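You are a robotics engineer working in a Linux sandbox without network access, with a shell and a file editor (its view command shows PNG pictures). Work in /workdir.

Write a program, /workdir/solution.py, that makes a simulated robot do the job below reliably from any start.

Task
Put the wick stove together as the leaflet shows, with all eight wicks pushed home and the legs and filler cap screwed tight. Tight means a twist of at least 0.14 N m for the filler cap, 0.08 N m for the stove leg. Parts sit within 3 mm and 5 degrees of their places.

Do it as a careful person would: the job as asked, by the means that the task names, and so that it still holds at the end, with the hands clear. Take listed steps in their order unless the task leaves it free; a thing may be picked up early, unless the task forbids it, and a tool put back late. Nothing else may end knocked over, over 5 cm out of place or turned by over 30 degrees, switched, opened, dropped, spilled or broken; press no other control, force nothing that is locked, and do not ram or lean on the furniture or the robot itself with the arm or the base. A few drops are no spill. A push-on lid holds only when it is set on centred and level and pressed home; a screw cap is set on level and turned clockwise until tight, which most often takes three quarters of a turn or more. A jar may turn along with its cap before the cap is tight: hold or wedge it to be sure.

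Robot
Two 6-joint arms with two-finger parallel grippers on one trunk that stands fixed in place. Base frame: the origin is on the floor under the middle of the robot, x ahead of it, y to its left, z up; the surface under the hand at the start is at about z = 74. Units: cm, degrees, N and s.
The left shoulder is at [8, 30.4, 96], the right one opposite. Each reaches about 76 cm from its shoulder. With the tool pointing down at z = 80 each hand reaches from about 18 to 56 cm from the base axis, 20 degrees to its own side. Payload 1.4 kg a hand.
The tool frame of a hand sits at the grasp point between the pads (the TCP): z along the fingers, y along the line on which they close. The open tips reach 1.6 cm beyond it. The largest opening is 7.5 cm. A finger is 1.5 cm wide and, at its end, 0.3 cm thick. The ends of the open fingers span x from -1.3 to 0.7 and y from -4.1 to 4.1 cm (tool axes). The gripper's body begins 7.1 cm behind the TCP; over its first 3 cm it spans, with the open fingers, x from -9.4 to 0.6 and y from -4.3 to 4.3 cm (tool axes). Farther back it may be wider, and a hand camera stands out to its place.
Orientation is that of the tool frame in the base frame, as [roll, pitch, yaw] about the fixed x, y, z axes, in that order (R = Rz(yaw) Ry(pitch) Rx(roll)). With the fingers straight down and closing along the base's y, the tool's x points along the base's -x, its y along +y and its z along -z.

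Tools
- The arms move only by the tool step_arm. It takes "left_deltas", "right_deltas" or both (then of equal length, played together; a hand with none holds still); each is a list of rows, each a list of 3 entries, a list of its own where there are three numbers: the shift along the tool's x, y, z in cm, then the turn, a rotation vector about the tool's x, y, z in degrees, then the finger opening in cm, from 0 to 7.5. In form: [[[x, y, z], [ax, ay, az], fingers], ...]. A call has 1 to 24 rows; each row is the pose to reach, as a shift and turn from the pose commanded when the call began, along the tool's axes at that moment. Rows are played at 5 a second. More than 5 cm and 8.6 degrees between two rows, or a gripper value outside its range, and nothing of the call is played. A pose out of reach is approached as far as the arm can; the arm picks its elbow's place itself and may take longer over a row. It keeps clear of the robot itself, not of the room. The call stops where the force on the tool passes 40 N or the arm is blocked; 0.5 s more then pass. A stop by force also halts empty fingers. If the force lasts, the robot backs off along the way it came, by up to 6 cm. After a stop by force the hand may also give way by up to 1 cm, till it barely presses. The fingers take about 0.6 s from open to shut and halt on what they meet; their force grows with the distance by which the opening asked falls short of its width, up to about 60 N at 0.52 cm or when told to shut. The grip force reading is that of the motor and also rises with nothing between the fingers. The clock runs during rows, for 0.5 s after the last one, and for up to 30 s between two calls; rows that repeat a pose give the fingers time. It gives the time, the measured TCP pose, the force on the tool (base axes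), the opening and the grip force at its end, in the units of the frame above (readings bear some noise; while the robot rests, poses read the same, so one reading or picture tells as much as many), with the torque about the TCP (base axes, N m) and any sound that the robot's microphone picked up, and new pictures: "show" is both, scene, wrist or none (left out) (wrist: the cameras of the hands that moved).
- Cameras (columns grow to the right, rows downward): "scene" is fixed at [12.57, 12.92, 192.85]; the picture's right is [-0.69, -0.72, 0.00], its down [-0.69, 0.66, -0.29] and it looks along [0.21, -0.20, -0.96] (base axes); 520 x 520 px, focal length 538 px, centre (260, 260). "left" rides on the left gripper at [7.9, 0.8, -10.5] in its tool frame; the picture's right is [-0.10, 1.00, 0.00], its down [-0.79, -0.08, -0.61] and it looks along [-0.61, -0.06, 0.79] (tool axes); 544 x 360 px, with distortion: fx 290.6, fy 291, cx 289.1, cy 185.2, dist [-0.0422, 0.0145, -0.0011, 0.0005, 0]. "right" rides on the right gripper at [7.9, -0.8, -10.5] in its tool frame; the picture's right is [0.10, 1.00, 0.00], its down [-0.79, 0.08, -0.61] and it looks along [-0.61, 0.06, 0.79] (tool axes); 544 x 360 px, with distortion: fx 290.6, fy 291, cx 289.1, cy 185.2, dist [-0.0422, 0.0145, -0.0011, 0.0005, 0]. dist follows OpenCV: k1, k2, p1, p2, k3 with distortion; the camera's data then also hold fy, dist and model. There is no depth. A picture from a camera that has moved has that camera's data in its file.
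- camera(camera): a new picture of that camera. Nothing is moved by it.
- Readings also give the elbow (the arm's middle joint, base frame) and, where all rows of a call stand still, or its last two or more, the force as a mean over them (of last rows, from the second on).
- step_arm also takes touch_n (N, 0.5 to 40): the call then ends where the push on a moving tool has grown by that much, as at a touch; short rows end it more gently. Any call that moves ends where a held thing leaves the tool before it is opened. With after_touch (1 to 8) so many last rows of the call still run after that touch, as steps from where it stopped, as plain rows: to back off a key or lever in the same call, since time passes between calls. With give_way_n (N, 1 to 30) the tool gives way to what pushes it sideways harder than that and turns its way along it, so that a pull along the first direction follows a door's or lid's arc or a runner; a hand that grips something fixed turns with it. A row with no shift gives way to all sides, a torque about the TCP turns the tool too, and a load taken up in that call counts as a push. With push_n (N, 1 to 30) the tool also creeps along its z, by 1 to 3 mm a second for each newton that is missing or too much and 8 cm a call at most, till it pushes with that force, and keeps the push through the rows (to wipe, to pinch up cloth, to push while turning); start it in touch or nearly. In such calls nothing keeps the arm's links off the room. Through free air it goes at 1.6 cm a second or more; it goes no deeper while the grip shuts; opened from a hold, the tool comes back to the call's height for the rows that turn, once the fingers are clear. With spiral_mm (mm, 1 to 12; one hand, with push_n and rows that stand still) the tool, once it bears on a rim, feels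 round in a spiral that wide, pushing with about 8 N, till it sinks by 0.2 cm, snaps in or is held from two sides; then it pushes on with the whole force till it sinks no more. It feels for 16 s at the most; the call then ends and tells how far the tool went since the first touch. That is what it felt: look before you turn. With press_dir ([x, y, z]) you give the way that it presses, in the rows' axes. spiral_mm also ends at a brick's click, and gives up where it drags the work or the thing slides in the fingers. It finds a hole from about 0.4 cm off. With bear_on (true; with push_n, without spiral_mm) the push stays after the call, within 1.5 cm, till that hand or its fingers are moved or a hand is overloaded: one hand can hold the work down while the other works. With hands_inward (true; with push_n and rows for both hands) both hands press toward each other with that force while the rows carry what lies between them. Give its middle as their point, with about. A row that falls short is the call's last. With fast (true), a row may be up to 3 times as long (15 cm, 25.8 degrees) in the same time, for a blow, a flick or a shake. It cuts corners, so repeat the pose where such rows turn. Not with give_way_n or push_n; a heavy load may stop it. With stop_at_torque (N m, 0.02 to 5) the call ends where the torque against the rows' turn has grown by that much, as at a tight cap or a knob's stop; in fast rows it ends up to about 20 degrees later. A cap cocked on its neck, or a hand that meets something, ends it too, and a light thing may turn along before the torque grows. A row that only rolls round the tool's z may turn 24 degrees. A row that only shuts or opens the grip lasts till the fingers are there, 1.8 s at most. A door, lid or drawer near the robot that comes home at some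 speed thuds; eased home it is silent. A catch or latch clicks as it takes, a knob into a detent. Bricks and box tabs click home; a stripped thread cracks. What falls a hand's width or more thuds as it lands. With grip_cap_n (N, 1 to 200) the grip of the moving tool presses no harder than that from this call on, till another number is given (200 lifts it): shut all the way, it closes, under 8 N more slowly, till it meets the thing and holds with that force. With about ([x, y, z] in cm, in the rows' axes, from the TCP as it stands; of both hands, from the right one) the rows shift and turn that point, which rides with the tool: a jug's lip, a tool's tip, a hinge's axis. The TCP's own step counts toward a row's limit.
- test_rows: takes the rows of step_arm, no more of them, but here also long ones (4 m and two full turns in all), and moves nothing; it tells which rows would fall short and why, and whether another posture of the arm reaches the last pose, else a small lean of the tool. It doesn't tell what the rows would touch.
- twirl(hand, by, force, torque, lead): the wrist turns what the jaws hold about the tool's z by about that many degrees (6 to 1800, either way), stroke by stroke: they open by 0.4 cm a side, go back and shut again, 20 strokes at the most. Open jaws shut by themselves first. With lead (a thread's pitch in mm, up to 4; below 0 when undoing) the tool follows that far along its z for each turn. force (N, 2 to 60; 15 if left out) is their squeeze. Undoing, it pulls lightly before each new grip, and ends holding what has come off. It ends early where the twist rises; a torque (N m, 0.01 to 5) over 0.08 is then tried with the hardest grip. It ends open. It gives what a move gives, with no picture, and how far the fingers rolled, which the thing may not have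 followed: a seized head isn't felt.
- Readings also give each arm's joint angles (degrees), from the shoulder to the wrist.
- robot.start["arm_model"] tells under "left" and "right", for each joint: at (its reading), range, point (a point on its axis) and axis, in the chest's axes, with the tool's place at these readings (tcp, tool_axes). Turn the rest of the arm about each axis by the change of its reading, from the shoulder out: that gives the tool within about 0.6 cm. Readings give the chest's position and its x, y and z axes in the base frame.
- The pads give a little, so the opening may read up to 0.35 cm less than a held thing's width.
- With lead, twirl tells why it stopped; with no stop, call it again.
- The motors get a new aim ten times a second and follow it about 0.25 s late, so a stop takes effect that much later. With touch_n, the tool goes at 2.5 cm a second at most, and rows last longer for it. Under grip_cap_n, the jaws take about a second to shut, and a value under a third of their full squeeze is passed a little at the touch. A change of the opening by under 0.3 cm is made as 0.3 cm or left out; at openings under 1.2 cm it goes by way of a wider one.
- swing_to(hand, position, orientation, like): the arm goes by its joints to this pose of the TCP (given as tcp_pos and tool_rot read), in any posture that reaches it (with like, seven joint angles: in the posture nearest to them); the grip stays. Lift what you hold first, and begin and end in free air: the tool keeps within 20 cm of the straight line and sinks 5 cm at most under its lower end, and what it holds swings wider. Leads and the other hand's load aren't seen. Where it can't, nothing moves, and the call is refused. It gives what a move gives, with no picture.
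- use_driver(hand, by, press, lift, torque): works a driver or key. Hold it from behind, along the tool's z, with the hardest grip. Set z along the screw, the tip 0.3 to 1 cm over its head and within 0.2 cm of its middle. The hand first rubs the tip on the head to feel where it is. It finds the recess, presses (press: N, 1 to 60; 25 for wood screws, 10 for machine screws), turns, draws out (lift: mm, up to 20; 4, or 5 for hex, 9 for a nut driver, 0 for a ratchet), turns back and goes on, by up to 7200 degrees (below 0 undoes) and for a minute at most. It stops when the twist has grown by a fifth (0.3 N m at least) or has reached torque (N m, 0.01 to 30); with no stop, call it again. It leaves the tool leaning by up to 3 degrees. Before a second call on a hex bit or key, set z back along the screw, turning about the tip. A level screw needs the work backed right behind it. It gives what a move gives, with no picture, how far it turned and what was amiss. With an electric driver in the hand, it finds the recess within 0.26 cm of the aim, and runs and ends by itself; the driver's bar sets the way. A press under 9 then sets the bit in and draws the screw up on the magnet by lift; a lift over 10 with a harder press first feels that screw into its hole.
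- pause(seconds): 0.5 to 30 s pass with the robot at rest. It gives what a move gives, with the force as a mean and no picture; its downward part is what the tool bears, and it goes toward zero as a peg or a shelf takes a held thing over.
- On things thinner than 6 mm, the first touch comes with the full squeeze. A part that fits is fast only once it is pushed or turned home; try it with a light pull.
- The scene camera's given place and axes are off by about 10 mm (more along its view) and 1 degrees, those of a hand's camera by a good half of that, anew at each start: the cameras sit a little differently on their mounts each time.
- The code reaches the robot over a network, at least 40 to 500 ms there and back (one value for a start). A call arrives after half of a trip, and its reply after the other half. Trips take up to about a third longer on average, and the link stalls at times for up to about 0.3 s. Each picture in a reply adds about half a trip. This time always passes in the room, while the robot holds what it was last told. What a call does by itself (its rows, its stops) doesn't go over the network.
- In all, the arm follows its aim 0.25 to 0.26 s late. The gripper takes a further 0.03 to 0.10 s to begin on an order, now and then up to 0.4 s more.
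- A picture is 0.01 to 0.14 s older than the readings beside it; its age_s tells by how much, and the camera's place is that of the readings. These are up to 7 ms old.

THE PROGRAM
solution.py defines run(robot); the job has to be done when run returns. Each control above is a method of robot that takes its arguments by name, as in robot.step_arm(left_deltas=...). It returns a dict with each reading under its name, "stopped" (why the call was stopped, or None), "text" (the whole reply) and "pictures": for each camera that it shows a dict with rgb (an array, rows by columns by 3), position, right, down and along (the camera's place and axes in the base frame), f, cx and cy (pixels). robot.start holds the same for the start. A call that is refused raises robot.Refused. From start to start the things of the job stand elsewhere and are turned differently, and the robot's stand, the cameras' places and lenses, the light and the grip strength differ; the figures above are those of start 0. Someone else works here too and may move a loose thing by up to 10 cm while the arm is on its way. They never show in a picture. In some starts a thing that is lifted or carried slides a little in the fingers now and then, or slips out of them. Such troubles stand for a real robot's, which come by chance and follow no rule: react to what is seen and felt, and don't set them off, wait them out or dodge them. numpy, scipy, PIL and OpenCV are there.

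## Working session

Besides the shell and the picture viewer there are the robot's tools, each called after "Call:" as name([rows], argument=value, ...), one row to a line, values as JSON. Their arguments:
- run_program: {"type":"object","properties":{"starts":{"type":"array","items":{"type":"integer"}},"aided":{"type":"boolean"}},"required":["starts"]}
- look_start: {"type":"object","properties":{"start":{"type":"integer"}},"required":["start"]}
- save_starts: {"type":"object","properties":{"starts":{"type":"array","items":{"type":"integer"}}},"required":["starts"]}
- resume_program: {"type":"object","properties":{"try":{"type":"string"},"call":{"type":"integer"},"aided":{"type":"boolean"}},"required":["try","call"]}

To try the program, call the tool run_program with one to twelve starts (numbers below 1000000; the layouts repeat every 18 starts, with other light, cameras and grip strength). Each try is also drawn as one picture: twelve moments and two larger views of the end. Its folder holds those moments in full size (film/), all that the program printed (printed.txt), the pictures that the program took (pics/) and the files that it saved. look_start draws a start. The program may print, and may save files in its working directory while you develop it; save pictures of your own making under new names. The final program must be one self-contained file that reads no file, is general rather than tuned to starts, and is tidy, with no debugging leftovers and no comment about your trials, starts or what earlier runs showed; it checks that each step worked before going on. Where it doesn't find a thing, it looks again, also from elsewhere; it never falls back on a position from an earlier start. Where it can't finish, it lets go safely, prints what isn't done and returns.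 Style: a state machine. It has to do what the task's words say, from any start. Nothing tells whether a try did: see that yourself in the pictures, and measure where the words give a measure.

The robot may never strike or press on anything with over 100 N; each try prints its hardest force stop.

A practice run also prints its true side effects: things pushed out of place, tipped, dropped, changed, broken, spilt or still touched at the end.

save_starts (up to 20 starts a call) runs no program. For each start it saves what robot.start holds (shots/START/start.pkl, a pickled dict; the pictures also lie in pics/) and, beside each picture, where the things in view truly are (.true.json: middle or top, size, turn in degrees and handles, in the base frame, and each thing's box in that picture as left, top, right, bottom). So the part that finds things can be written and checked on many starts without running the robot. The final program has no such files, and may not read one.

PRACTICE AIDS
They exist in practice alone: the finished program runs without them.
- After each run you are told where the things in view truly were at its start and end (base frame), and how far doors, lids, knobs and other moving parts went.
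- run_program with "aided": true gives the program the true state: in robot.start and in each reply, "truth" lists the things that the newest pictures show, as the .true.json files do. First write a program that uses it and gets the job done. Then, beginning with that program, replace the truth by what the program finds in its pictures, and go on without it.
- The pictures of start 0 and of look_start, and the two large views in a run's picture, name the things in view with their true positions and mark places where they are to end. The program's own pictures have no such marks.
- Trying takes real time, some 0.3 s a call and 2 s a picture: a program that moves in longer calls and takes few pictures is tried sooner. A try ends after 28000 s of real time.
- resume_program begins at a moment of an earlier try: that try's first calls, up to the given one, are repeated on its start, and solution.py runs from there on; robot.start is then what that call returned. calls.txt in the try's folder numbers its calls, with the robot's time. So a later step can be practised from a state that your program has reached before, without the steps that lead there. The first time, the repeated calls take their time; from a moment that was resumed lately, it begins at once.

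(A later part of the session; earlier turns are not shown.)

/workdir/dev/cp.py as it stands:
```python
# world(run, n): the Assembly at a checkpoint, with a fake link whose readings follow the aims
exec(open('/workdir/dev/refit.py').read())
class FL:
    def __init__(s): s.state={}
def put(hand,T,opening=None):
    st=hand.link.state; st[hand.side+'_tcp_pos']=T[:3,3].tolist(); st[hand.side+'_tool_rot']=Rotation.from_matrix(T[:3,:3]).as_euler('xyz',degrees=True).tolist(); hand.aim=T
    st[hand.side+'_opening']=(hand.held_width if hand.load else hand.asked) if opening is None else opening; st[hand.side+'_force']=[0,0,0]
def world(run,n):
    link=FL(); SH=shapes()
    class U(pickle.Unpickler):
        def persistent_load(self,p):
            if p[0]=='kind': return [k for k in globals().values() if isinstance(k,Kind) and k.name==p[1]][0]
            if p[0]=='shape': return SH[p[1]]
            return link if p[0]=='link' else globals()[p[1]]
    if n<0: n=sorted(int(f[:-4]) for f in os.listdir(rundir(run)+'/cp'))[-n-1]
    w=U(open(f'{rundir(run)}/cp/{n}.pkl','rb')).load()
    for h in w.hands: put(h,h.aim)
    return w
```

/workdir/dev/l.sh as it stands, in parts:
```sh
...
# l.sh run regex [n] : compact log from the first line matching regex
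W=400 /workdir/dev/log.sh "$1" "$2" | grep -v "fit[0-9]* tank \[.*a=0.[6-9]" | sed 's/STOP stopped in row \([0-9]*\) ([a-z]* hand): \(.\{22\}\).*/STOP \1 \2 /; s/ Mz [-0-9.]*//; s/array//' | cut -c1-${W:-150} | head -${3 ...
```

```bash
cd /workdir && cat src/50_handling.py
```

```text
# ---------------------------------------------------------------------------------------------
# Picking up, steering and screwing
# ---------------------------------------------------------------------------------------------


STOPOVER = 12.0  # the price of putting a thing down to grip it anew
STROKE = 130  # the longest turn of the hand in screwing
HANDY_TANK = 47.0  # how far ahead the tank may stand for all its seats to be in easy reach
SLIDING = (1.2, 0.25, 1.2, 1.5, 20.0, 1.5)  # how a thing may shift and turn between the pads
HOVER, PROBE = 0.5, 0.7  # how far above a tight spot a thing is lined up, and how deep it is tried
PECKS = [(0.0, 0)] + [(radius, angle) for radius in (0.22, 0.44) for angle in (0, 180, 60, 240, 120, 300)]


class Plan:
    """Which hand takes a thing how, and the thing's poses (of all that are alike) at both ends."""

    def __init__(self, thing, starts, goals):
        """The cheapest of the ways to hold the thing that both ends have in common."""
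        self.thing, self.price, self.direct = thing, np.inf, True
        self.depth, self.turned, self.setbacks = None, 0, 0  # how far the thing has got
        for hand, grip in filter(goals.get, starts):
            (first, start), (last, goal) = starts[hand, grip], goals[hand, grip]
            if first + last + grip.cost < self.price:
                self.hand, self.grip, self.start, self.goal = hand, grip, start, goal
                self.price = first + last + grip.cost


def offset(kind, T, goal):
    """How far a part's foot is from a goal: sideways, upwards, and in degrees."""
    off = inverse(goal) @ T
    angle = tilt(off) if kind.round else min(gap(off, turn)[1] for turn in kind.turns)
    return norm(off[:2, 3]), off[2, 3], angle


def drawn_back(tool, by):
    """A tool pose moved as steeply up as may be at right angles to the fingers' closing."""
    return shifted(tool, by * unit(UP - tool[:3, 1] * np.clip(tool[2, 1], -0.6, 0.6)))


def closes_level(kind, grip, T, lenience=1.0):
    """Whether the fingers close about level on a part at a pose."""
    return abs((T @ inverse(grip.hold))[2, 1]) < lenience * (0.2 if kind.round else 0.5)


def ready_pose(kind, grip, T):
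    """From where the tool comes to a grip: from above or, for a wall, from before the part's mouth."""
    tool, free = T @ grip.T, kind.height - grip.T[2, 3] + 2.9
    if grip.width < 0.5:
        return shifted(tool, free * T[:3, 2])
    return drawn_back(tool, free if tilt(T) < 45 else kind.lying[2, 3] + 2.6)


class Worker(Looker):
    """The room, with the skills that all steps share."""

    def __init__(self, link):
        super().__init__(link)
        self.work_site = None  # points that the watching hand must see, and tool poses that it must leave free
        self.failures = []  # hands, kinds of part and tool poses that have not worked

    # Planning

    def plan(self, things, goal, seat=None):
        """The first move on the cheapest way to bring one of the things to the goal, which may be a seat."""
        kind = things[0].kind
        holds = list(itertools.product(self.hands, kind.grips))
        goals = self.ways(things[0], goal, holds, seat.entry if seat else 3.0, seat)
        best = self.first_move({t: self.ways(t, t.T, holds, self.lift_for(t)) for t in things}, holds, goals)
        for thing in things:
            if best.price == np.inf:
                rough = self.ways(thing, thing.T, itertools.product(self.hands, kind.rough_grips), 3.0)
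                handiest = sorted(rough, key=lambda hold: rough[hold][0] + hold[1].cost)[:8]
                best = self.first_move({thing: rough}, holds + handiest, goals)
        if best.price == np.inf:
            things[0].lost = True
            raise Trouble(f"no hand can bring the {kind.name} to its place")
        return best

    def first_move(self, starts, holds, goals):
        """The best plan from the things' starts, straight to the goal or by way of one or two stopovers."""
        plans, some = [Plan(thing, start, goals) for thing, start in starts.items()], next(iter(starts))
        if any(starts.values()) and min(plan.price for plan in plans) > STOPOVER + 5:
            stops = [(self.ways(some, T, holds, 3.0), price) for T, price in self.stopovers(some.kind)]
            last = [price + Plan(None, stop, goals).price for stop, price in stops]
            for (stop, price), direct in zip(stops, last):
                onward = min([direct] + [price + Plan(None, stop, b).price + end for (b, _), end in zip(stops, last)])
                for thing, start in starts.items():
                    plans.append(Plan(thing, start, stop))
                    plans[-1].price, plans[-1].direct = plans[-1].price + onward, False
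        return min(plans, key=lambda plan: plan.price)

    def place_aside(self, plan):
        """The handiest pose in which the held thing can be put down."""
        options = [(extra + price, goal) for T, extra in self.stopovers(plan.thing.kind)
                   for price, goal in self.ways(plan.thing, T, [(plan.hand, plan.grip)], 3.0).values()]
        return min(options, key=lambda option: option[0])[1] if options else None

    def ways(self, thing, T, holds, rise, seat=None):
        """For each hand and grip that can hold the thing at a pose: a price, and the best of all poses alike."""
        ways, poses = {}, thing.kind.alike(T)
        for hand, grip in holds:
            best = np.inf
            for bound, k in sorted((strain(hand, P @ grip.T, grip.rough), k) for k, P in enumerate(poses)):
                price = self.price(hand, thing, grip, poses[k], rise, seat) if bound < best else np.inf
                if price < best:
                    best, ways[hand, grip] = price, (price, poses[k])
        return ways

    def price(self, hand, thing, grip, T, rise, seat):
        """How awkward and cramped it is to hold the thing so and raise it, and to see and swing it on a seat."""
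        if not closes_level(thing.kind, grip, T):
            return np.inf
        tools = [drawn_back(T @ grip.T, height) for height in (0, 0.5, rise / 2, rise)]
        tools += [ready_pose(thing.kind, grip, T)] * bool(tilt(T) > 10)
        price = max(strain(hand, tool, grip.rough) for tool in tools) + self.mistrust(hand, thing.kind, tools[0])
        if price < np.inf:
            tight, room = (self.clearance(hand, some, grip.opening, [thing], other_arm=False, snug=grip.rough)
                           for some in (tools[:1], tools[1:]))
            fits = min(tight, room) > (-0.3 if grip.rough else 0.1)
            price += max(0, 4 - 4 * room, 10 - 30 * room) if fits else np.inf
        if seat:
            price += grip.cost_at_seat + 6 * max(0, T[2, 3] + 3.5 - apply(tools[0], hand.mount[:3, 3])[2])
        if price < np.inf and seat and seat.torque:
            low, high = self.swing(hand, thing, tools[0], T[:3, 3], grip.opening, 15)
            price += 3 * (STROKE / (high - low) - 1) if high - low >= 30 else np.inf
            price += 10 * self.hidden(hand, tools[0], apply(raised(T, 2), thing.kind.halo), [thing])
        return price

    def mistrust(self, hand, kind, tool):
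        """The price of gripping a part much as in tries that have failed."""
        likeness = [1 - np.dot(gap(tool, T), (1 / 12, 1 / 50)) for h, k, T in self.failures if (h, k) == (hand, kind)]
        return 8 * np.clip(likeness, 0, 1).sum()

    def free_spots(self, radius, count):
        """Level places on and between the boards with nothing near them, handy for both arms first."""
        front = max(board.place[0] for board in self.boards) - 15 + radius
        places = self.ground(self.tank.place, self.tank.place[0] - front, 8, 32)[::5, ::5].reshape(-1, 3)
        rings = [polar(r, a, 0.7) for r in np.arange(0, radius + 3.1, 1.0) for a in range(0, 360, 20)]
        probes = places[:, None] + rings
        free = self.distance(probes.reshape(-1, 3), self.standing()).reshape(len(places), -1).min(1) > 0.6
        places = places[free & (np.ptp(self.level(probes), axis=1) == 0)]
        reach = np.max([np.abs(norm((places - arm_root(hand.side))[:, :2]) - 40) for hand in self.hands], 0)
        spots = []
        for place in places[np.argsort(reach)]:
            if len(spots) < count and all(norm(place - spot) > 8 for spot in spots):
                spots.append(place)
        return spots

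    def stopovers(self, kind):
        """Poses in which a part may be put down for a new grip, each with its price."""
        spots = self.free_spots(kind.radius, 5) if kind is not WICK else []
        stops = [(pose(spot, rot_z(a)), STOPOVER) for spot in spots for a in range(0, 1 if kind.round else 180, 30)]
        if kind.rough_grips and any(tilt(thing.T) > 45 for thing in self.loose(kind)) or kind is WICK:
            stops += [(pose(spot, rot_z(a)) @ kind.lying, 1.2 * STOPOVER)
                      for spot in self.free_spots(max(kind.radius, kind.height / 2), 4)
                      for a in range(0, 180 if kind.reversible else 360, 45)]
        return stops

    def swing(self, hand, thing, tool, axis, opening, step):
        """The angles between which the tool can swing round an upright axis, at most a stroke apart."""
        def free(angle):
            T = about(axis, rot_z(angle)) @ tool
            return (strain(hand, T) < np.inf
                    and self.clearance(hand, [T], opening, [thing], other_arm=False) > 0.15)

        ends, ways = {-step: 0, step: 0}, [-step, step]
        while ways and ends[step] - ends[-step] + step <= STROKE:
            way = ways.pop(0)
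            if free(ends[way] + way):
                ends[way] += way
                ways.append(way)
        return ends[-step], ends[step]

    def on_stove(self, thing):
        return norm((thing.place - self.tank.place)[:2]) < 10

    def lift_for(self, thing):
        """How far a thing must come up to be free of what it stands in."""
        if self.on_stove(thing):
            return max(3.0, 1.0 + max(t.place[2] + t.kind.height for t in self.things if t.fitted) - thing.place[2])
        return 4.5 if thing.kind in (WICK, LEG) else 3.0

    # Picking up and letting go

    def make_way(self, hand, tools):
        """Parks the other hand unless it is well clear of this one at the tool poses."""
        other = self.other(hand)
        balls = np.stack([arm_balls(hand.side, T, WIDEST) for T in tools])
        if arms_apart(balls, arm_balls(other.side, other.tool, other.opening)) < 4:
            self.park(other)

    def move(self, hand, goal, within=0.3):
        """Travels to the goal, and has the other hand make way if need be."""
        self.make_way(hand, [goal])
        path = self.route(hand, goal)
        if path is None:
            self.park(self.other(hand))
        self.travel(hand, goal, within, path)

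    def locate(self, plan):
        """Looks at the thing from just above, or else from near there, till its pose is sure."""
        thing, hand, grip = plan.thing, plan.hand, plan.grip
        thing.T, hand.asked, misses = plan.start, grip.opening, 0
        self.make_way(hand, [thing.T @ grip.T])
        for _ in range(4):
            self.move(hand, self.vantage(hand, thing, ready_pose(thing.kind, grip, thing.T), 0.4 * misses))
            before = thing.T
            if not self.look_at(thing, hand):
                thing.T, misses = before, misses + 1
            elif not self.can_grip(plan):
                raise Trouble(f"the {thing.kind.name} cannot be gripped that way")
            elif np.dot(gap(before @ grip.T, thing.T @ grip.T), (1, 0.15)) < 0.7:
                return
            if misses == 2:
                thing.lost = True
                self.blanks.append((thing.kind, thing.middle))
                raise Trouble(f"the {thing.kind.name} is not where it was")

    def can_grip(self, plan):
        hand, tool = plan.hand, plan.thing.T @ plan.grip.T
        return (hand.joints_for(tool)[1] > -2 and closes_level(plan.thing.kind, plan.grip, plan.thing.T, 1.3)
                and self.clearance(hand, [tool], plan.grip.opening, [plan.thing], snug=True) > -0.5)

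    def grasp(self, plan):
        thing, hand, grip = plan.thing, plan.hand, plan.grip
        above, tool = ready_pose(thing.kind, grip, thing.T), thing.T @ grip.T
        if gap(hand.tool, above)[0] > 1.5:
            hand.asked += 1.2 * (self.clearance(hand, [tool], grip.opening + 1.2, [thing]) > 0.2)
            self.move(hand, above)
        hand.glide([between(above, tool, 0.15), tool], 1.0, 0.15)
        width = hand.grip(0)
        if not max(0.05, grip.width - 0.45) < width < grip.width + grip.slack + 0.45:
            thing.lost = True
            raise Trouble(f"the fingers missed the {thing.kind.name}")
        thing.T = tool @ grip.hold
        hand.load, hand.hold, hand.held_width = thing, inverse(hand.tool) @ thing.T, width
        hand.hold[1, 3], hand.sure_hold = grip.hold[1, 3], hand.hold

    def let_go(self, hand, opening, rise):
        here, hand.load = hand.tool, None
        hand.relax()
        hand.grip(opening)
        hand.follow([raised(here, rise)], 1.5)

    def put_down(self, plan):
        """Sets the held thing down on a level surface."""
        hand, thing, tool = plan.hand, plan.thing, plan.goal @ plan.grip.T
        self.move(hand, drawn_back(tool, 4.5 if thing.kind is WICK else 2.5))
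        match([hand.shot()], [thing], [0.4, 0.05, 0.4, 1, 5, 5], 0.75, 6, hand.tool, 14,
              others=self.scenery(hand, [thing]))
        hand.hold = inverse(hand.tool) @ thing.T
        down = (tool @ hand.hold)[:3, :3] @ plan.goal[2, :3]
        goal = pose(plan.goal[:3, 3], turn_onto(unit(down), UP) @ (tool @ hand.hold)[:3, :3])
        hand.glide([raised(goal @ inverse(hand.hold), 1.8)], 1.0, 0.25)
        self.lower(hand, goal @ inverse(hand.hold), 0.5)
        self.let_go(hand, plan.grip.opening, 3.5)
        thing.T = goal

    def way_in(self):
        """How far the tank should come nearer, without passing the table's edge."""
        return self.tank.place[0] - max(HANDY_TANK, self.table_edge() + 11)

    def draw_tank_near(self):
        """Pulls a far tank in by its neck, as far as the way is free."""
        tank, rim = self.tank, np.array([polar(10, a, 0.8) for a in range(90, 271, 10)])

        def run(angle):
            steps = np.arange(0.0, self.way_in(), 0.5)
            gaps = [self.distance(tank.place + rim + polar(d, angle), self.standing([tank])).min() for d in steps]
            return 0.5 * len(list(itertools.takewhile(lambda room: room > min(0.7, gaps[0] - 0.1), gaps)))

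        angle = max((180, 172, 188, 164, 196), key=run)
        if run(angle) < 3:
            return
        neck, way = Thing(TANK_NECK, tank.T @ pose(NECK - UP)), polar(run(angle), angle)
        holds = list(itertools.product(self.hands, TANK_NECK.grips))
        self.things.remove(tank)
        plan = Plan(neck, *(self.ways(neck, T, holds, 3.0) for T in (neck.T, shifted(neck.T, way))))
        self.things.append(tank)
        if plan.price < np.inf:
            hand, tool = plan.hand, plan.start @ plan.grip.T
            hand.asked = plan.grip.opening
            self.move(hand, raised(tool, 3.0))
            self.follow_stove(hand)
            tool = shifted(tool, apply(tank.T, NECK - UP) - neck.place)
            hand.glide([raised(tool, 2.0), tool], 1.0, 0.15)
            hand.grip(0)
            before = hand.tool
            hand.follow([shifted(tool, way)], 0.8, rest=2)
            tank.T = shifted(tank.T, (hand.tool - before)[:3, 3] * (1, 1, 0))
            self.let_go(hand, plan.grip.opening, 5.0)
            self.find_stove(hand)

    # Steering by eye

    def watch(self, hand, anew=False):
        """Sets the other hand to see the work from the side, across the line of sight from this hand."""
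        watcher, (points, tools) = self.other(hand), self.work_site
        middle, distance = points.mean(0), 20 + 0.7 * np.ptp(points, axis=0).max()
        balls = np.stack([arm_balls(hand.side, T, hand.opening + 2) for T in tools])
        eye = apply(tools[0], hand.mount[:3, 3])

        def cost(T):
            room = arms_apart(balls, arm_balls(watcher.side, T, WIDEST))
            camera = apply(T, watcher.mount[:3, 3])
            crossing = abs(sind(heading(middle - camera) - heading(middle - eye)))
            clutter = np.mean(self.leaflet.cast(camera, unit(points - camera))[1] == PAPER)
            stale = anew and gap(T, watcher.tool)[0] < 8
            return 6 * (1 - crossing) + max(0, 7 - room) + 4 * clutter + 3 * stale if room > 4 else np.inf

        watcher.asked = WIDEST
        views = self.viewpoints(watcher, points, [hand.load], distance, 50, cost)
        best = list(itertools.islice(views, 1))
        if anew or not best or np.dot(gap(best[0], watcher.tool), (1, 0.15)) > 9 or cost(watcher.tool) > cost(best[0]) + 1:
            self.go_to_any(watcher, itertools.chain(best, views))

    def two_views(self, hand):
        """Shots of the work from the hand and from the watching hand, set right by the stove."""
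        own = self.anchored(hand)[0]
        for loose in (1.0, 1.5, 2.0):
            side, anchored = self.anchored(self.other(hand), loose)
            if anchored:
                return [own, side]
            self.watch(hand, anew=True)
        raise Trouble("the stove is not where it was")

    def sight(self, thing, hand):
        """Where the cameras see a thing in or under a hand, in relation to the stove; None if they do not."""
        shots = self.two_views(hand)
        tool = shots[0].T @ inverse(hand.mount)
        others = [t for t in self.things if t.shape and t is not thing] + gripper_bodies(tool, hand.opening)
        lean, pivot = (1.5, pose(tool[:3, 3])) if hand.load else (0.5, pose(thing.middle))
        usual = np.array([0.25, 0.25, 0.25, lean, lean, FLAT if thing.kind.round else 1.5])
        last, sure = (tool @ hand.hold, tool @ hand.sure_hold) if hand.load else (thing.T, thing.T)
        ahead = unit(tool[:3, 3] - shots[0].eye)
        guesses = [(0.85, shifted(sure, d * ahead), usual, pivot, 1) for d in (0, -0.55, 0.55, -1.1, 1.1)]
        guesses += [(0.72, last, usual, pivot, 3), (0.6, last, 3.5 * usual, pivot, 3)]
        guesses += [(0.6, last, SLIDING, tool, 12)] * bool(hand.load)
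        best, seen, slid = 0.0, None, False
        for k, (enough, T, spread, frame, tries) in enumerate(guesses):
            if best > enough:
                break
            body, near = Body(thing.shape, T), spread is usual
            outcome = match(shots, [body], spread, 0.7, tries, frame, (8, 0) if near else (28, 10), others=others)
            if outcome.good(max(0.45, best + (0.04 if near else 0.1)), 5 if hand.load and near else 12):
                best, seen, slid = outcome.agreement, body.T, k > 0
        if seen is not None and hand.load:
            hand.hold = inverse(tool) @ seen
            hand.sure_hold = hand.hold if slid else hand.sure_hold
            thing.T = hand.tool @ hand.hold
        return seen

    def pose_to_bring(self, hand, goal):
        """Looks at the held thing. Gives the tool pose that brings it to the goal, and the way left."""
        thing = hand.load
        seen = self.sight(thing, hand)
        hand.check_load()
        if seen is None:
            raise Trouble(f"the {thing.kind.name} is not seen in the fingers")
        if thing.kind.round:
            goal = pose(goal[:3, 3], turn_onto(seen[:3, 2], goal[:3, 2]) @ seen[:3, :3])
        return goal @ inverse(seen) @ hand.tool, offset(thing.kind, seen, goal)

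    def steer(self, hand, goal, within):
        """Brings the held thing to the goal by eye. Gives the tool's pose for that."""
        for _ in range(4):
            tool, (aside, height, angle) = self.pose_to_bring(hand, goal)
            if aside < within and abs(height) < 0.6 and angle < 1.5:
                break
            hand.glide([raised(tool, max(0, min(height, 0.8))), tool], 1.0, 0.15)
        hand.settle(tool, 0.15)
        return tool

    def thread(self, hand, mouth, depth):
        """Brings the held thing past a tight spot, which it meets at the pose mouth, a depth above its seat.

        A thing that catches there is lifted and tried a little aside. Gives the tool's pose at the mouth.
        """
        unsure = heading(mouth[:3, 3] - apply(self.other(hand).tool, self.other(hand).mount[:3, 3]))
        allowed = 0.27 + max(0.0, PROBE - depth)
        for radius, angle in PECKS:
            aim = shifted(mouth, polar(radius, unsure + angle))
            deep = raised(self.steer(hand, raised(aim, HOVER), 0.2), -HOVER - PROBE)
            self.feel_in(hand, deep, allowed)
            for harder in (False, True):
                if harder:
                    hand.settle(hand.braced(raised(deep, -0.4)), 0.15, 0.3)
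                short = hand.tool[2, 3] - deep[2, 3]
                upright, (aside, height, lean) = self.pose_to_bring(hand, raised(mouth, -PROBE))
                if short < allowed and aside < 0.6 and height + hand.load.kind.radius * sind(lean) < allowed + 0.15:
                    return raised(upright, PROBE)
                if height > PROBE - 0.05 or aside > 0.6:
                    break
            hand.follow([raised(deep, PROBE + HOVER + 0.2)], 1.0)
        raise Trouble(f"the {hand.load.kind.name} does not go in")

    @staticmethod
    def feel_in(hand, deep, allowed):
        """Lowers the tool to a pose. A short thing that stays too high is rubbed round in widening circles."""
        hand.settle(deep, 0.15, 0.3)
        pressed = hand.braced(deep)
        for radius in (0.3, 0.45, 0.6):
            if hand.load.kind.height < 8 and hand.tool[2, 3] > deep[2, 3] + allowed + 0.05:
                hand.rub(pressed, radius)

    @staticmethod
    def lower(hand, end, beyond):
        """Lets the held thing down to the tool pose, and tells what is left of the way."""
        hand.follow([raised(end, -beyond)], step=0.5, rest=1, touch_n=16)
        hand.check_load()
        return hand.tool[2, 3] - end[2, 3]

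    @staticmethod
    def push_home(hand, depth):
        """Works the held thing down a tube, with a wiggle against binding. Tells what is left of the depth."""
        end, left = raised(hand.tool, -depth), [np.inf, np.inf, depth]
        while True:
            stopped = hand.settle(hand.braced(raised(end, max(left[-1] - 1.5, -0.7))), 0.3)
            left.append(hand.tool[2, 3] - end[2, 3])
            home = left[-1] < 0.1 and left[-2] < 0.8 or left[-2] < 0.4
            if stopped or home or hand.force[2] > 28 or left[-4] - left[-1] < 0.15:
                return left[-1]

    # Screwing

    def screw(self, hand, thing, grip, torque):
        """Turns the held thing clockwise, stroke by stroke, till fresh grips turn it no further."""
        start, axis = raised(thing.T @ grip.T, -0.15), thing.place
        low, high = self.swing(hand, thing, start, axis, grip.opening, 5)
        hand.load, hand.trim, stops = None, np.eye(4), 0

        def arc(a, b, tool=start):
            return [about(axis, rot_z(x)) @ tool for x in np.linspace(a, b, 16)[1:]]

        hand.follow(arc(0, low, raised(hand.tool, -0.3)), stop_at_torque=2 * torque)
        angle = heading((hand.tool @ inverse(start))[:3, 0])
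        total = -angle
        for _ in range(2200 // max(30, int(high - low))):
            hand.grip(grip.opening)
            back = min(high, max(angle, low + 45)) if stops else high
            hand.follow(arc(angle, back), turn=24, fast=True)
            hand.grip(0)
            quick = total + back - low < 900 and not stops
            stopped = hand.follow(arc(back, low), turn=18 if quick else 4 if stops else 8, fast=quick,
                                  stop_at_torque=torque * (2 if stops else 1))
            if abs(hand.opening - grip.width) > 0.45 or stopped and "torque" not in stopped:
                raise Trouble(f"the fingers lost the {thing.kind.name}")
            angle = heading((hand.tool @ inverse(start))[:3, 0])
            total, stops = total + back - angle, stops + 1 if stopped else 0
            if stops >= 3 and back - angle < 30:
                return total
        hand.load, hand.hold = thing, grip.hold
        raise Trouble(f"the {thing.kind.name} does not come tight")
```

```bash
cd /workdir && grep -nE '^#(6[0-9]|7[0-9]|8[0-9]|9[0-9]) ' runs/032_start47/log.txt | head -3; awk '/^#[0-9]+ t/{n=substr($1,2)+0} n>=20&&n<=100' runs/032_start47/log.txt | grep -vE '^   (fit|EV)' | sed -E 's/ Mz \S+//; s/stopped in row/row/; s/\(array\(//; s/ +/ /g' | cut -c1-190
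```

```text
133:#60 t131 l 1x 0.0cm 0d > 45.38,8.87,81.02 F 1,-1,0 Mz -0.09 o 2.13  
134:#61 t134 l 11x 7.0cm 1d > 40.76,7.98,80.89 F 11,-2,-1 Mz 0.16 o 2.13  
135:#62 t135 l 2x 2.5cm 6d > 41.00,7.93,80.82 F -2,4,-0 Mz 0.03 o 2.13  
#20 t43 l 8x 20.7cm 9d > 48.09,29.29,93.12 F 5,-0,0 o 1.32 
#22 t46 l 7x 16.7cm 9d > 31.99,26.47,94.33 F 2,1,-0 o 1.32 
#24 t48 l 8x 11.7cm 48d > 43.36,27.98,95.19 F -4,1,-1 o 1.32 
#26 t50 l 6x 15.6cm 13d > 41.34,12.71,93.53 F -6,4,-1 o 1.32 
#28 t54 l 14x 38.7cm 80d > 46.69,51.03,94.92 F -3,-1,-2 o 1.32 
#30 t57 l 7x 17.0cm 11d > 29.81,50.71,95.81 F 2,2,2 o 1.32 
#32 t60 l 11x 10.4cm 71d > 22.13,52.07,102.73 F -2,-4,-3 o 1.32 
#33 t65 r 20x 58.9cm 124d > 49.87,-1.13,92.73 F -4,-3,-1 o 7.5 
#35 t67 r 4x 3.9cm 18d > 46.36,0.57,92.51 F 4,2,0 o 7.5 
#37 t69 r 4x 6.1cm 21d > 42.43,2.39,96.77 F -1,-0,-1 o 7.5 
#39 t71 r 4x 5.6cm 18d > 43.48,7.46,94.78 F -7,-8,-3 o 7.5 
#41 t73 r 2x 0.0cm 0d > 43.48,7.46,94.81 F -3,-5,-1 o 7.5 
#43 t75 r 1x 0.0cm 0d > 43.44,7.35,94.63 F 3,4,1 o 1.26 
#45 t78 r 10x 26.3cm 15d > 28.81,-14.47,93.59 F 1,2,0 o 1.26 
#47 t81 r 8x 1.1cm 45d > 27.65,-14.28,93.77 F -2,-5,-2 o 1.26 
#49 t83 r 5x 12.1cm 6d > 39.40,-10.88,93.65 F 2,1,1 o 1.26 
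#51 t86 r 5x 11.0cm 19d > 49.65,-13.82,94.95 F -7,-4,-3 o 1.26 
#53 t91 r 20x 6.2cm 126d > 43.79,-13.48,93.22 F 4,2,1 o 1.26 
#55 t93 r 7x 18.7cm 19d > 47.42,-31.77,95.26 F -7,1,-2 o 1.26 
THING tank [53.78 6.66 79. ] 0 -2
THING board of the ring [55.83 34.13 75.1 ] 0 -2
THING board of the wicks [ 53.88 -22.56 75.2 ] 0 -2
THING leaflet [75.54 8.53 89.3 ] 0 -1
THING rack [ 39.89 -21.86 76.75] 0 -2
THING leg [43.66 44.24 82. ] 0 -2
THING leg [43.46 38.45 82. ] 0 -2
THING leg [43.27 32.65 82. ] 0 -2
THING casing [ 60.43 -40.24 80.69] 6 0
THING wide sleeve [ 73.22 -22.91 79.4 ] 9 0
THING narrow sleeve [53.42 -8.52 78.48] 0 0
THING flame spreader [ 48.91 -20.46 76.3 ] 0 0
THING top ring [60.78 34.03 77.12] 0 -2
THING filler cap [45.98 20.82 75.33] 35 -1
THING pan rest [ 34.4 -13.35 75.54] 0 76
THING pan rest [ 59.83 -26.91 76.49] 0 66
THING pan rest [ 50.84 -40.52 75.51] 0 107
-- arrange 
#57 t128 l 18x 52.5cm 71d > 45.26,8.70,84.07 F 4,-3,0 o 3.72 
#59 t130 l 5x 3.0cm 0d > 45.37,8.80,81.03 F -0,-0,1 o 3.72 
#60 t131 l 1x 0.0cm 0d > 45.38,8.87,81.02 F 1,-1,0 o 2.13 
#61 t134 l 11x 7.0cm 1d > 40.76,7.98,80.89 F 11,-2,-1 o 2.13 
#62 t135 l 2x 2.5cm 6d > 41.00,7.93,80.82 F -2,4,-0 o 2.13 
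#63 t136 l 1x 0.0cm 0d > 40.93,7.91,80.89 F 1,1,0 o 3.75 
#64 t138 l 4x 5.0cm 0d > 40.86,7.93,85.63 F 1,-0,-2 o 3.75 
#65 t140 l 5x 11.3cm 5d > 39.39,11.76,96.37 F -0,-1,-1 o 7.5 
== checkpoint 66 0 done real 265s cpu 78s
-- fetch filler cap 
 PLAN filler cap [46.14 21.24 74.67] 6s left -10 3.0 28.0 [45.33 27.53 75. ]
-- pick_up filler cap 
#67 t151 l 17x 21.8cm 107d > 44.63,21.79,77.93 F 2,-1,1 o 5.19 
#69 t152 l 2x 0.8cm 4d > 44.76,21.39,78.46 F -4,1,1 o 5.19 
#71 t154 l 2x 0.3cm 4d > 44.98,21.49,78.70 F -4,0,0 o 5.19 
#73 t156 l 3x 1.7cm 3d > 44.86,21.41,76.98 F 4,-1,-1 o 5.19 
#74 t157 l 1x 0.0cm 0d > 44.84,21.40,76.97 F 0,1,0 o 2.85 
#75 t158 l 4x 3.0cm 0d > 44.91,21.32,79.87 F -1,0,-2 o 2.85 
-- stop_over filler cap 
#76 t162 l 14x 7.3cm 93d > 44.18,28.64,79.99 F -0,0,0 o 2.85 
#78 t163 l 3x 0.5cm 8d > 44.40,28.53,79.49 F -7,-0,0 o 2.85 
#79 t165 l 6x 2.3cm 0d touch_=16 > 44.21,28.62,78.54 F -1,0,-1 o 2.85 STOP row 5 (left hand): the force on the tool changed by as much as was asked; the commanded pose now lies on the row's 
#80 t166 l 1x 0.1cm 0d > 44.25,28.53,78.52 F 8,-0,1 o 2.85 
#81 t167 l 1x 0.0cm 0d > 44.12,28.55,78.50 F -6,0,-0 o 5.25 
#82 t168 l 3x 3.5cm 0d > 44.11,28.56,80.69 F -0,1,-1 o 5.25 
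-- fetch filler cap 
 PLAN filler cap [45.33 27.53 75. ] 2s left 50 3.0 10.5 
-- pick_up filler cap 
#83 t175 r 17x 32.4cm 108d > 23.83,-52.46,103.23 F 2,-1,1 o 1.26 
#84 t181 l 24x 3.8cm 90d > 44.11,28.64,77.26 F 4,-0,-1 o 4.65 
#85 t182 l 2x 0.4cm 0d > 43.78,28.61,76.93 F 0,0,2 o 4.65 
#86 t184 l 6x 0.0cm 0d > 43.86,28.51,76.71 F 0,1,-0 o 4.65 
#87 t186 l 6x 1.3cm 1d > 44.00,28.73,78.03 F 2,-1,1 o 4.65 
#89 t187 l 2x 0.8cm 0d > 44.32,29.40,78.13 F -2,1,1 o 4.65 
#91 t189 l 4x 2.7cm 0d > 44.39,29.43,75.52 F -1,-0,1 o 4.65 
#92 t191 l 6x 0.0cm 0d > 44.41,29.38,75.41 F -0,-0,0 o 4.65 
#93 t193 l 1x 0.0cm 0d > 44.42,29.38,75.42 F 2,0,1 o 2.88 
#94 t194 l 4x 3.1cm 0d > 44.46,29.36,78.37 F 2,-0,-2 o 2.88 
-- carry filler cap 
#95 t198 l 14x 22.0cm 75d > 40.78,8.04,81.45 F -1,-0,2 o 2.88 
#96 t200 l 6x 0.0cm 0d > 40.83,8.03,81.40 F -2,2,0 o 2.88 
#97 t202 l 6x 1.5cm 0d > 41.44,7.94,82.80 F -1,-0,-1 o 2.88 
#98 t206 r 16x 45.1cm 96d > 24.10,-8.81,92.07 F 1,1,1 o 7.5 
-- insert filler cap 
 PECK
 OFF [0.31 1.34 3.89]
```

```bash
cd /workdir && grep -h "STOP" runs/03*/log.txt runs/029*/log.txt runs/027*/log.txt | sed -E 's/.*STOP //; s/[0-9]+(\.[0-9]+)?/N/g; s/(left|right)/S/g' | sort | uniq -c | sort -rn | head -20; grep -E '^#79 ' runs/032_start47/log.txt; sed -n '78,83p' runs/032_start47/calls.txt | cut -c1-900
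```

```text
    115 stopped in row N (S hand): the torque grew by the amount asked; the commanded pose is now the measured one {'pped in row N (S hand)': 'the torque grew by the amount asked; the commanded pose is now the measured one'}
     41 stopped in row N (S hand): the torque grew by the amount asked; the commanded pose is now the measured one {'ped in row N (S hand)': 'the torque grew by the amount asked; the commanded pose is now the measured one'}
      8 stopped in row N (S hand): the force on the tool passed its limit at N N (the readings are from after the stop); the commanded pose is now the measured one {'pped in row N (S hand)': 'the force on the tool passed its limit at N N (the readings are from after the stop); the commanded pose is now the measured one'}
      8 stopped in row N (S hand): the force on the tool passed its limit at N N (the readings are from after the stop); the commanded pose is now the measured one {'ped in row N (S hand)': 'the force on the tool passed its limit at N N (the readings are from after the stop); the commanded pose is now the measured one'}
      6 stopped in row N (S hand): the held thing S the tool; the commanded pose is now the measured one {'ped in row N (S hand)': 'the held thing S the tool; the commanded pose is now the measured one'}
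      4 stopped in row N (S hand): the held thing S the tool; the commanded pose is now the measured one {'pped in row N (S hand)': 'the held thing S the tool; the commanded pose is now the measured one'}
      3 stopped in row N (S hand): the force on the tool changed by as much as was asked; the commanded pose now lies on the row's line, as far along as the tool got {'pped in row N (S hand)': "the force on the tool changed by as much as was asked; the commanded pose now lies on the row's line, as far along as the tool got"}
      2 stopped in row N (S hand): the torque grew by the amount asked; the commanded pose is now the measured one {'ed in row N (S hand)': 'the torque grew by the amount asked; the commanded pose is now the measured one'}
      1 stopped in row N (S hand): the held thing S the tool; the commanded pose is now the measured one {'heard': 'thud, thud', 'ped in row N (S hand)': 'the held thing S the tool; the commanded pose is now the measured one'}
      1 stopped in row N (S hand): the force on the tool passed its limit at N N (the readings are from after the stop); the commanded pose is now the measured one {'ed in row N (S hand)': 'the force on the tool passed its limit at N N (the readings are from after the stop); the commanded pose is now the measured one'}
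#79 t165 l 6x 2.3cm 0d touch_=16 > 44.21,28.62,78.54 F -1,0,-1 Mz 0.01 o 2.85 STOP stopped in row 5 (left hand): the force on the tool changed by as much as was asked; the commanded pose now lies on the row's line, as far along as the tool got {'pped in row 5 (left hand)': "the force on the tool changed by as much as was asked; the commanded pose now lies on the row's line, as far along as the tool got"}
78 163.4 s step_arm
79 165.1 s step_arm
80 166.1 s step_arm
81 167.2 s step_arm
82 168.3 s step_arm
83 175.1 s step_arm
```

```bash
cd /workdir; cat dev/x4.py | head -120
```

```text
# full run with checkpoints and truth notes; RESUME='path' continues from a checkpoint; UNTIL=n stops after n seats
TRUE={'filler cap':'filler cap','wick':'cotton wick','narrow sleeve':'narrow pierced sleeve','flame spreader':'flame spreader','wide sleeve':'wide pierced sleeve','casing':'burner casing','leg':'stove leg','top ring':'top ring','pan rest':'pan rest'}
def true_offset(w):
    L=w.hands[0].link.state.get('truth',[]); tank=[t for t in L if t['name']=='stove tank']
    if not tank or not w.seat: return ''
    F=pose((*tank[0]['centre'][:2],74),rot_z(tank[0]['yaw']+90)); want=w.seat.T[:3,3]+w.seat.kind.height/2*UP
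    P=[(apply(inverse(F),t['centre'])-want,t.get('tilt')) for t in L if t['name']==TRUE[w.seat.kind.name]]
    return min(P,key=lambda p:norm(p[0])) if P else ''
def _state(name):
    f=getattr(Assembly,name)
    def g(self):
        if name=='choose':
            checkpoint(self,f'{len(self.seats)-len(self.open_seats())} done')
            if len(self.seats)-len(self.open_seats())>=globals().get('UNTIL',99): return None
        else: note('--',name,self.seat.kind.name if self.seat else '',true_offset(self) if name in('fasten','press','release','recover') else '')
        try: r=f(self)
        except Trouble as e: note('!! TROUBLE',e); checkpoint(self,'trouble',True); raise
        except Exception: note('!! TROUBLE EXC',traceback.format_exc()); raise
        if name=='inspect': note('   TRUE',true_offset(self))
        if name=='start':
            for t in self.things:
                if t.kind is not WICK: note('THING',t.kind.name,t.middle,round(tilt(t.T)),round(heading(t.T[:3,0])))
        return r
    g.__name__=name; setattr(Assembly,name,g)
for n in [n for n,f in vars(Assembly).items() if callable(f) and f.__code__.co_argcount==1 and n not in('open_seats','sits_right','divert')]: _state(n)
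_plan=Worker.plan
def _p(self,*a,**k):
    t=time.time(); p=_plan(self,*a,**k); note('   PLAN',p.thing.kind.name,p.thing.place,'%.0fs'%(time.time()-t),p.hand.side,p.grip.tag,p.grip.width,round(p.price,1),'' if p.direct else p.goal[:3,3]); return p
Worker.plan=_p
_bring=Worker.pose_to_bring
def _b(self,*a):
    r=_bring(self,*a); note('   OFF',np.array(r[1])); return r
Worker.pose_to_bring=_b
_offset=offset
def offset(*a):
    r=_offset(*a)
    if sys._getframe(1).f_code.co_name=='sits_right': note('   INSPECT',np.array(r))
    return r
_screw=Worker.screw
def _s(self,*a):
    r=_screw(self,*a); note('   SCREWED',round(r)); return r
Worker.screw=_s
_push=Worker.push_home
def _ph(*a):
    r=_push(*a); note('   PUSHED',round(r,2)); return r
Worker.push_home=staticmethod(_ph)
_steer=Worker.steer
def _st(self,*a):
    note('   PECK'); return _steer(self,*a)
Worker.steer=_st
_vant=Looker.vantage
def _v(self,hand,thing,T,change):
    V=_vant(self,hand,thing,T,change)
    if gap(V,T)[0]>.01: note('   VANTAGE',np.array(gap(V,T)).round())
    return V
Looker.vantage=_v
def body(robot):
    link=Link(robot)
    if 'RESUME' in globals():
        w=restore(RESUME,link); fresh=leaflet_seats()
        for a,b in zip(w.seats,fresh): b.thing=a.thing
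        w.seats=fresh; w.work(w.choose)
    else:
        w=Assembly(link); w.seats=[x for x in w.seats if x.kind not in globals().get('SKIP',())]; w.work(w.start)
run=dev_run(body)
```

```bash
cd /workdir && cp -r src bak/src_ctx14a && cat dev/ed.py && head -22 src/10_geometry.py && grep -n "trim\|aim_for\|relax" src/*.py dev/hooks.py dev/x7.py dev/t_*.py dev/cp.py | grep -v "^src/30"
```

```text
def sub(path, old, new, count=1):
    path='/workdir/src/'+path if '/' not in path else path
    s=open(path).read(); assert s.count(old)>=1, (path, old[:60]); open(path,'w').write(s.replace(old,new,count))
def between(path, a, b, new):
    path='/workdir/src/'+path if '/' not in path else path
    s=open(path).read(); i=s.index(a); j=s.index(b,i) if b else len(s); open(path,'w').write(s[:i]+new+s[j:])
"""Puts a wick stove together with two arms, guided by the cameras on their hands.

Every part is a small 3D model whose edges are fitted to the pictures. The tank serves as the
target on which the arms are calibrated, and each part is steered onto its seat by eye.
Units: cm, degrees, N. Poses are 4 x 4 matrices in the robot's base frame.
"""
import copy
import heapq
import itertools

import cv2
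import numpy as np
from scipy.optimize import least_squares
from scipy.spatial.distance import cdist
from scipy.spatial.transform import Rotation

# ---------------------------------------------------------------------------------------------
# Poses
# ---------------------------------------------------------------------------------------------

UP = np.array([0.0, 0.0, 1.0])
TABLE = 74.0
src/50_handling.py:241:        hand.relax()
src/50_handling.py:430:        hand.load, hand.trim, stops = None, np.eye(4), 0
```

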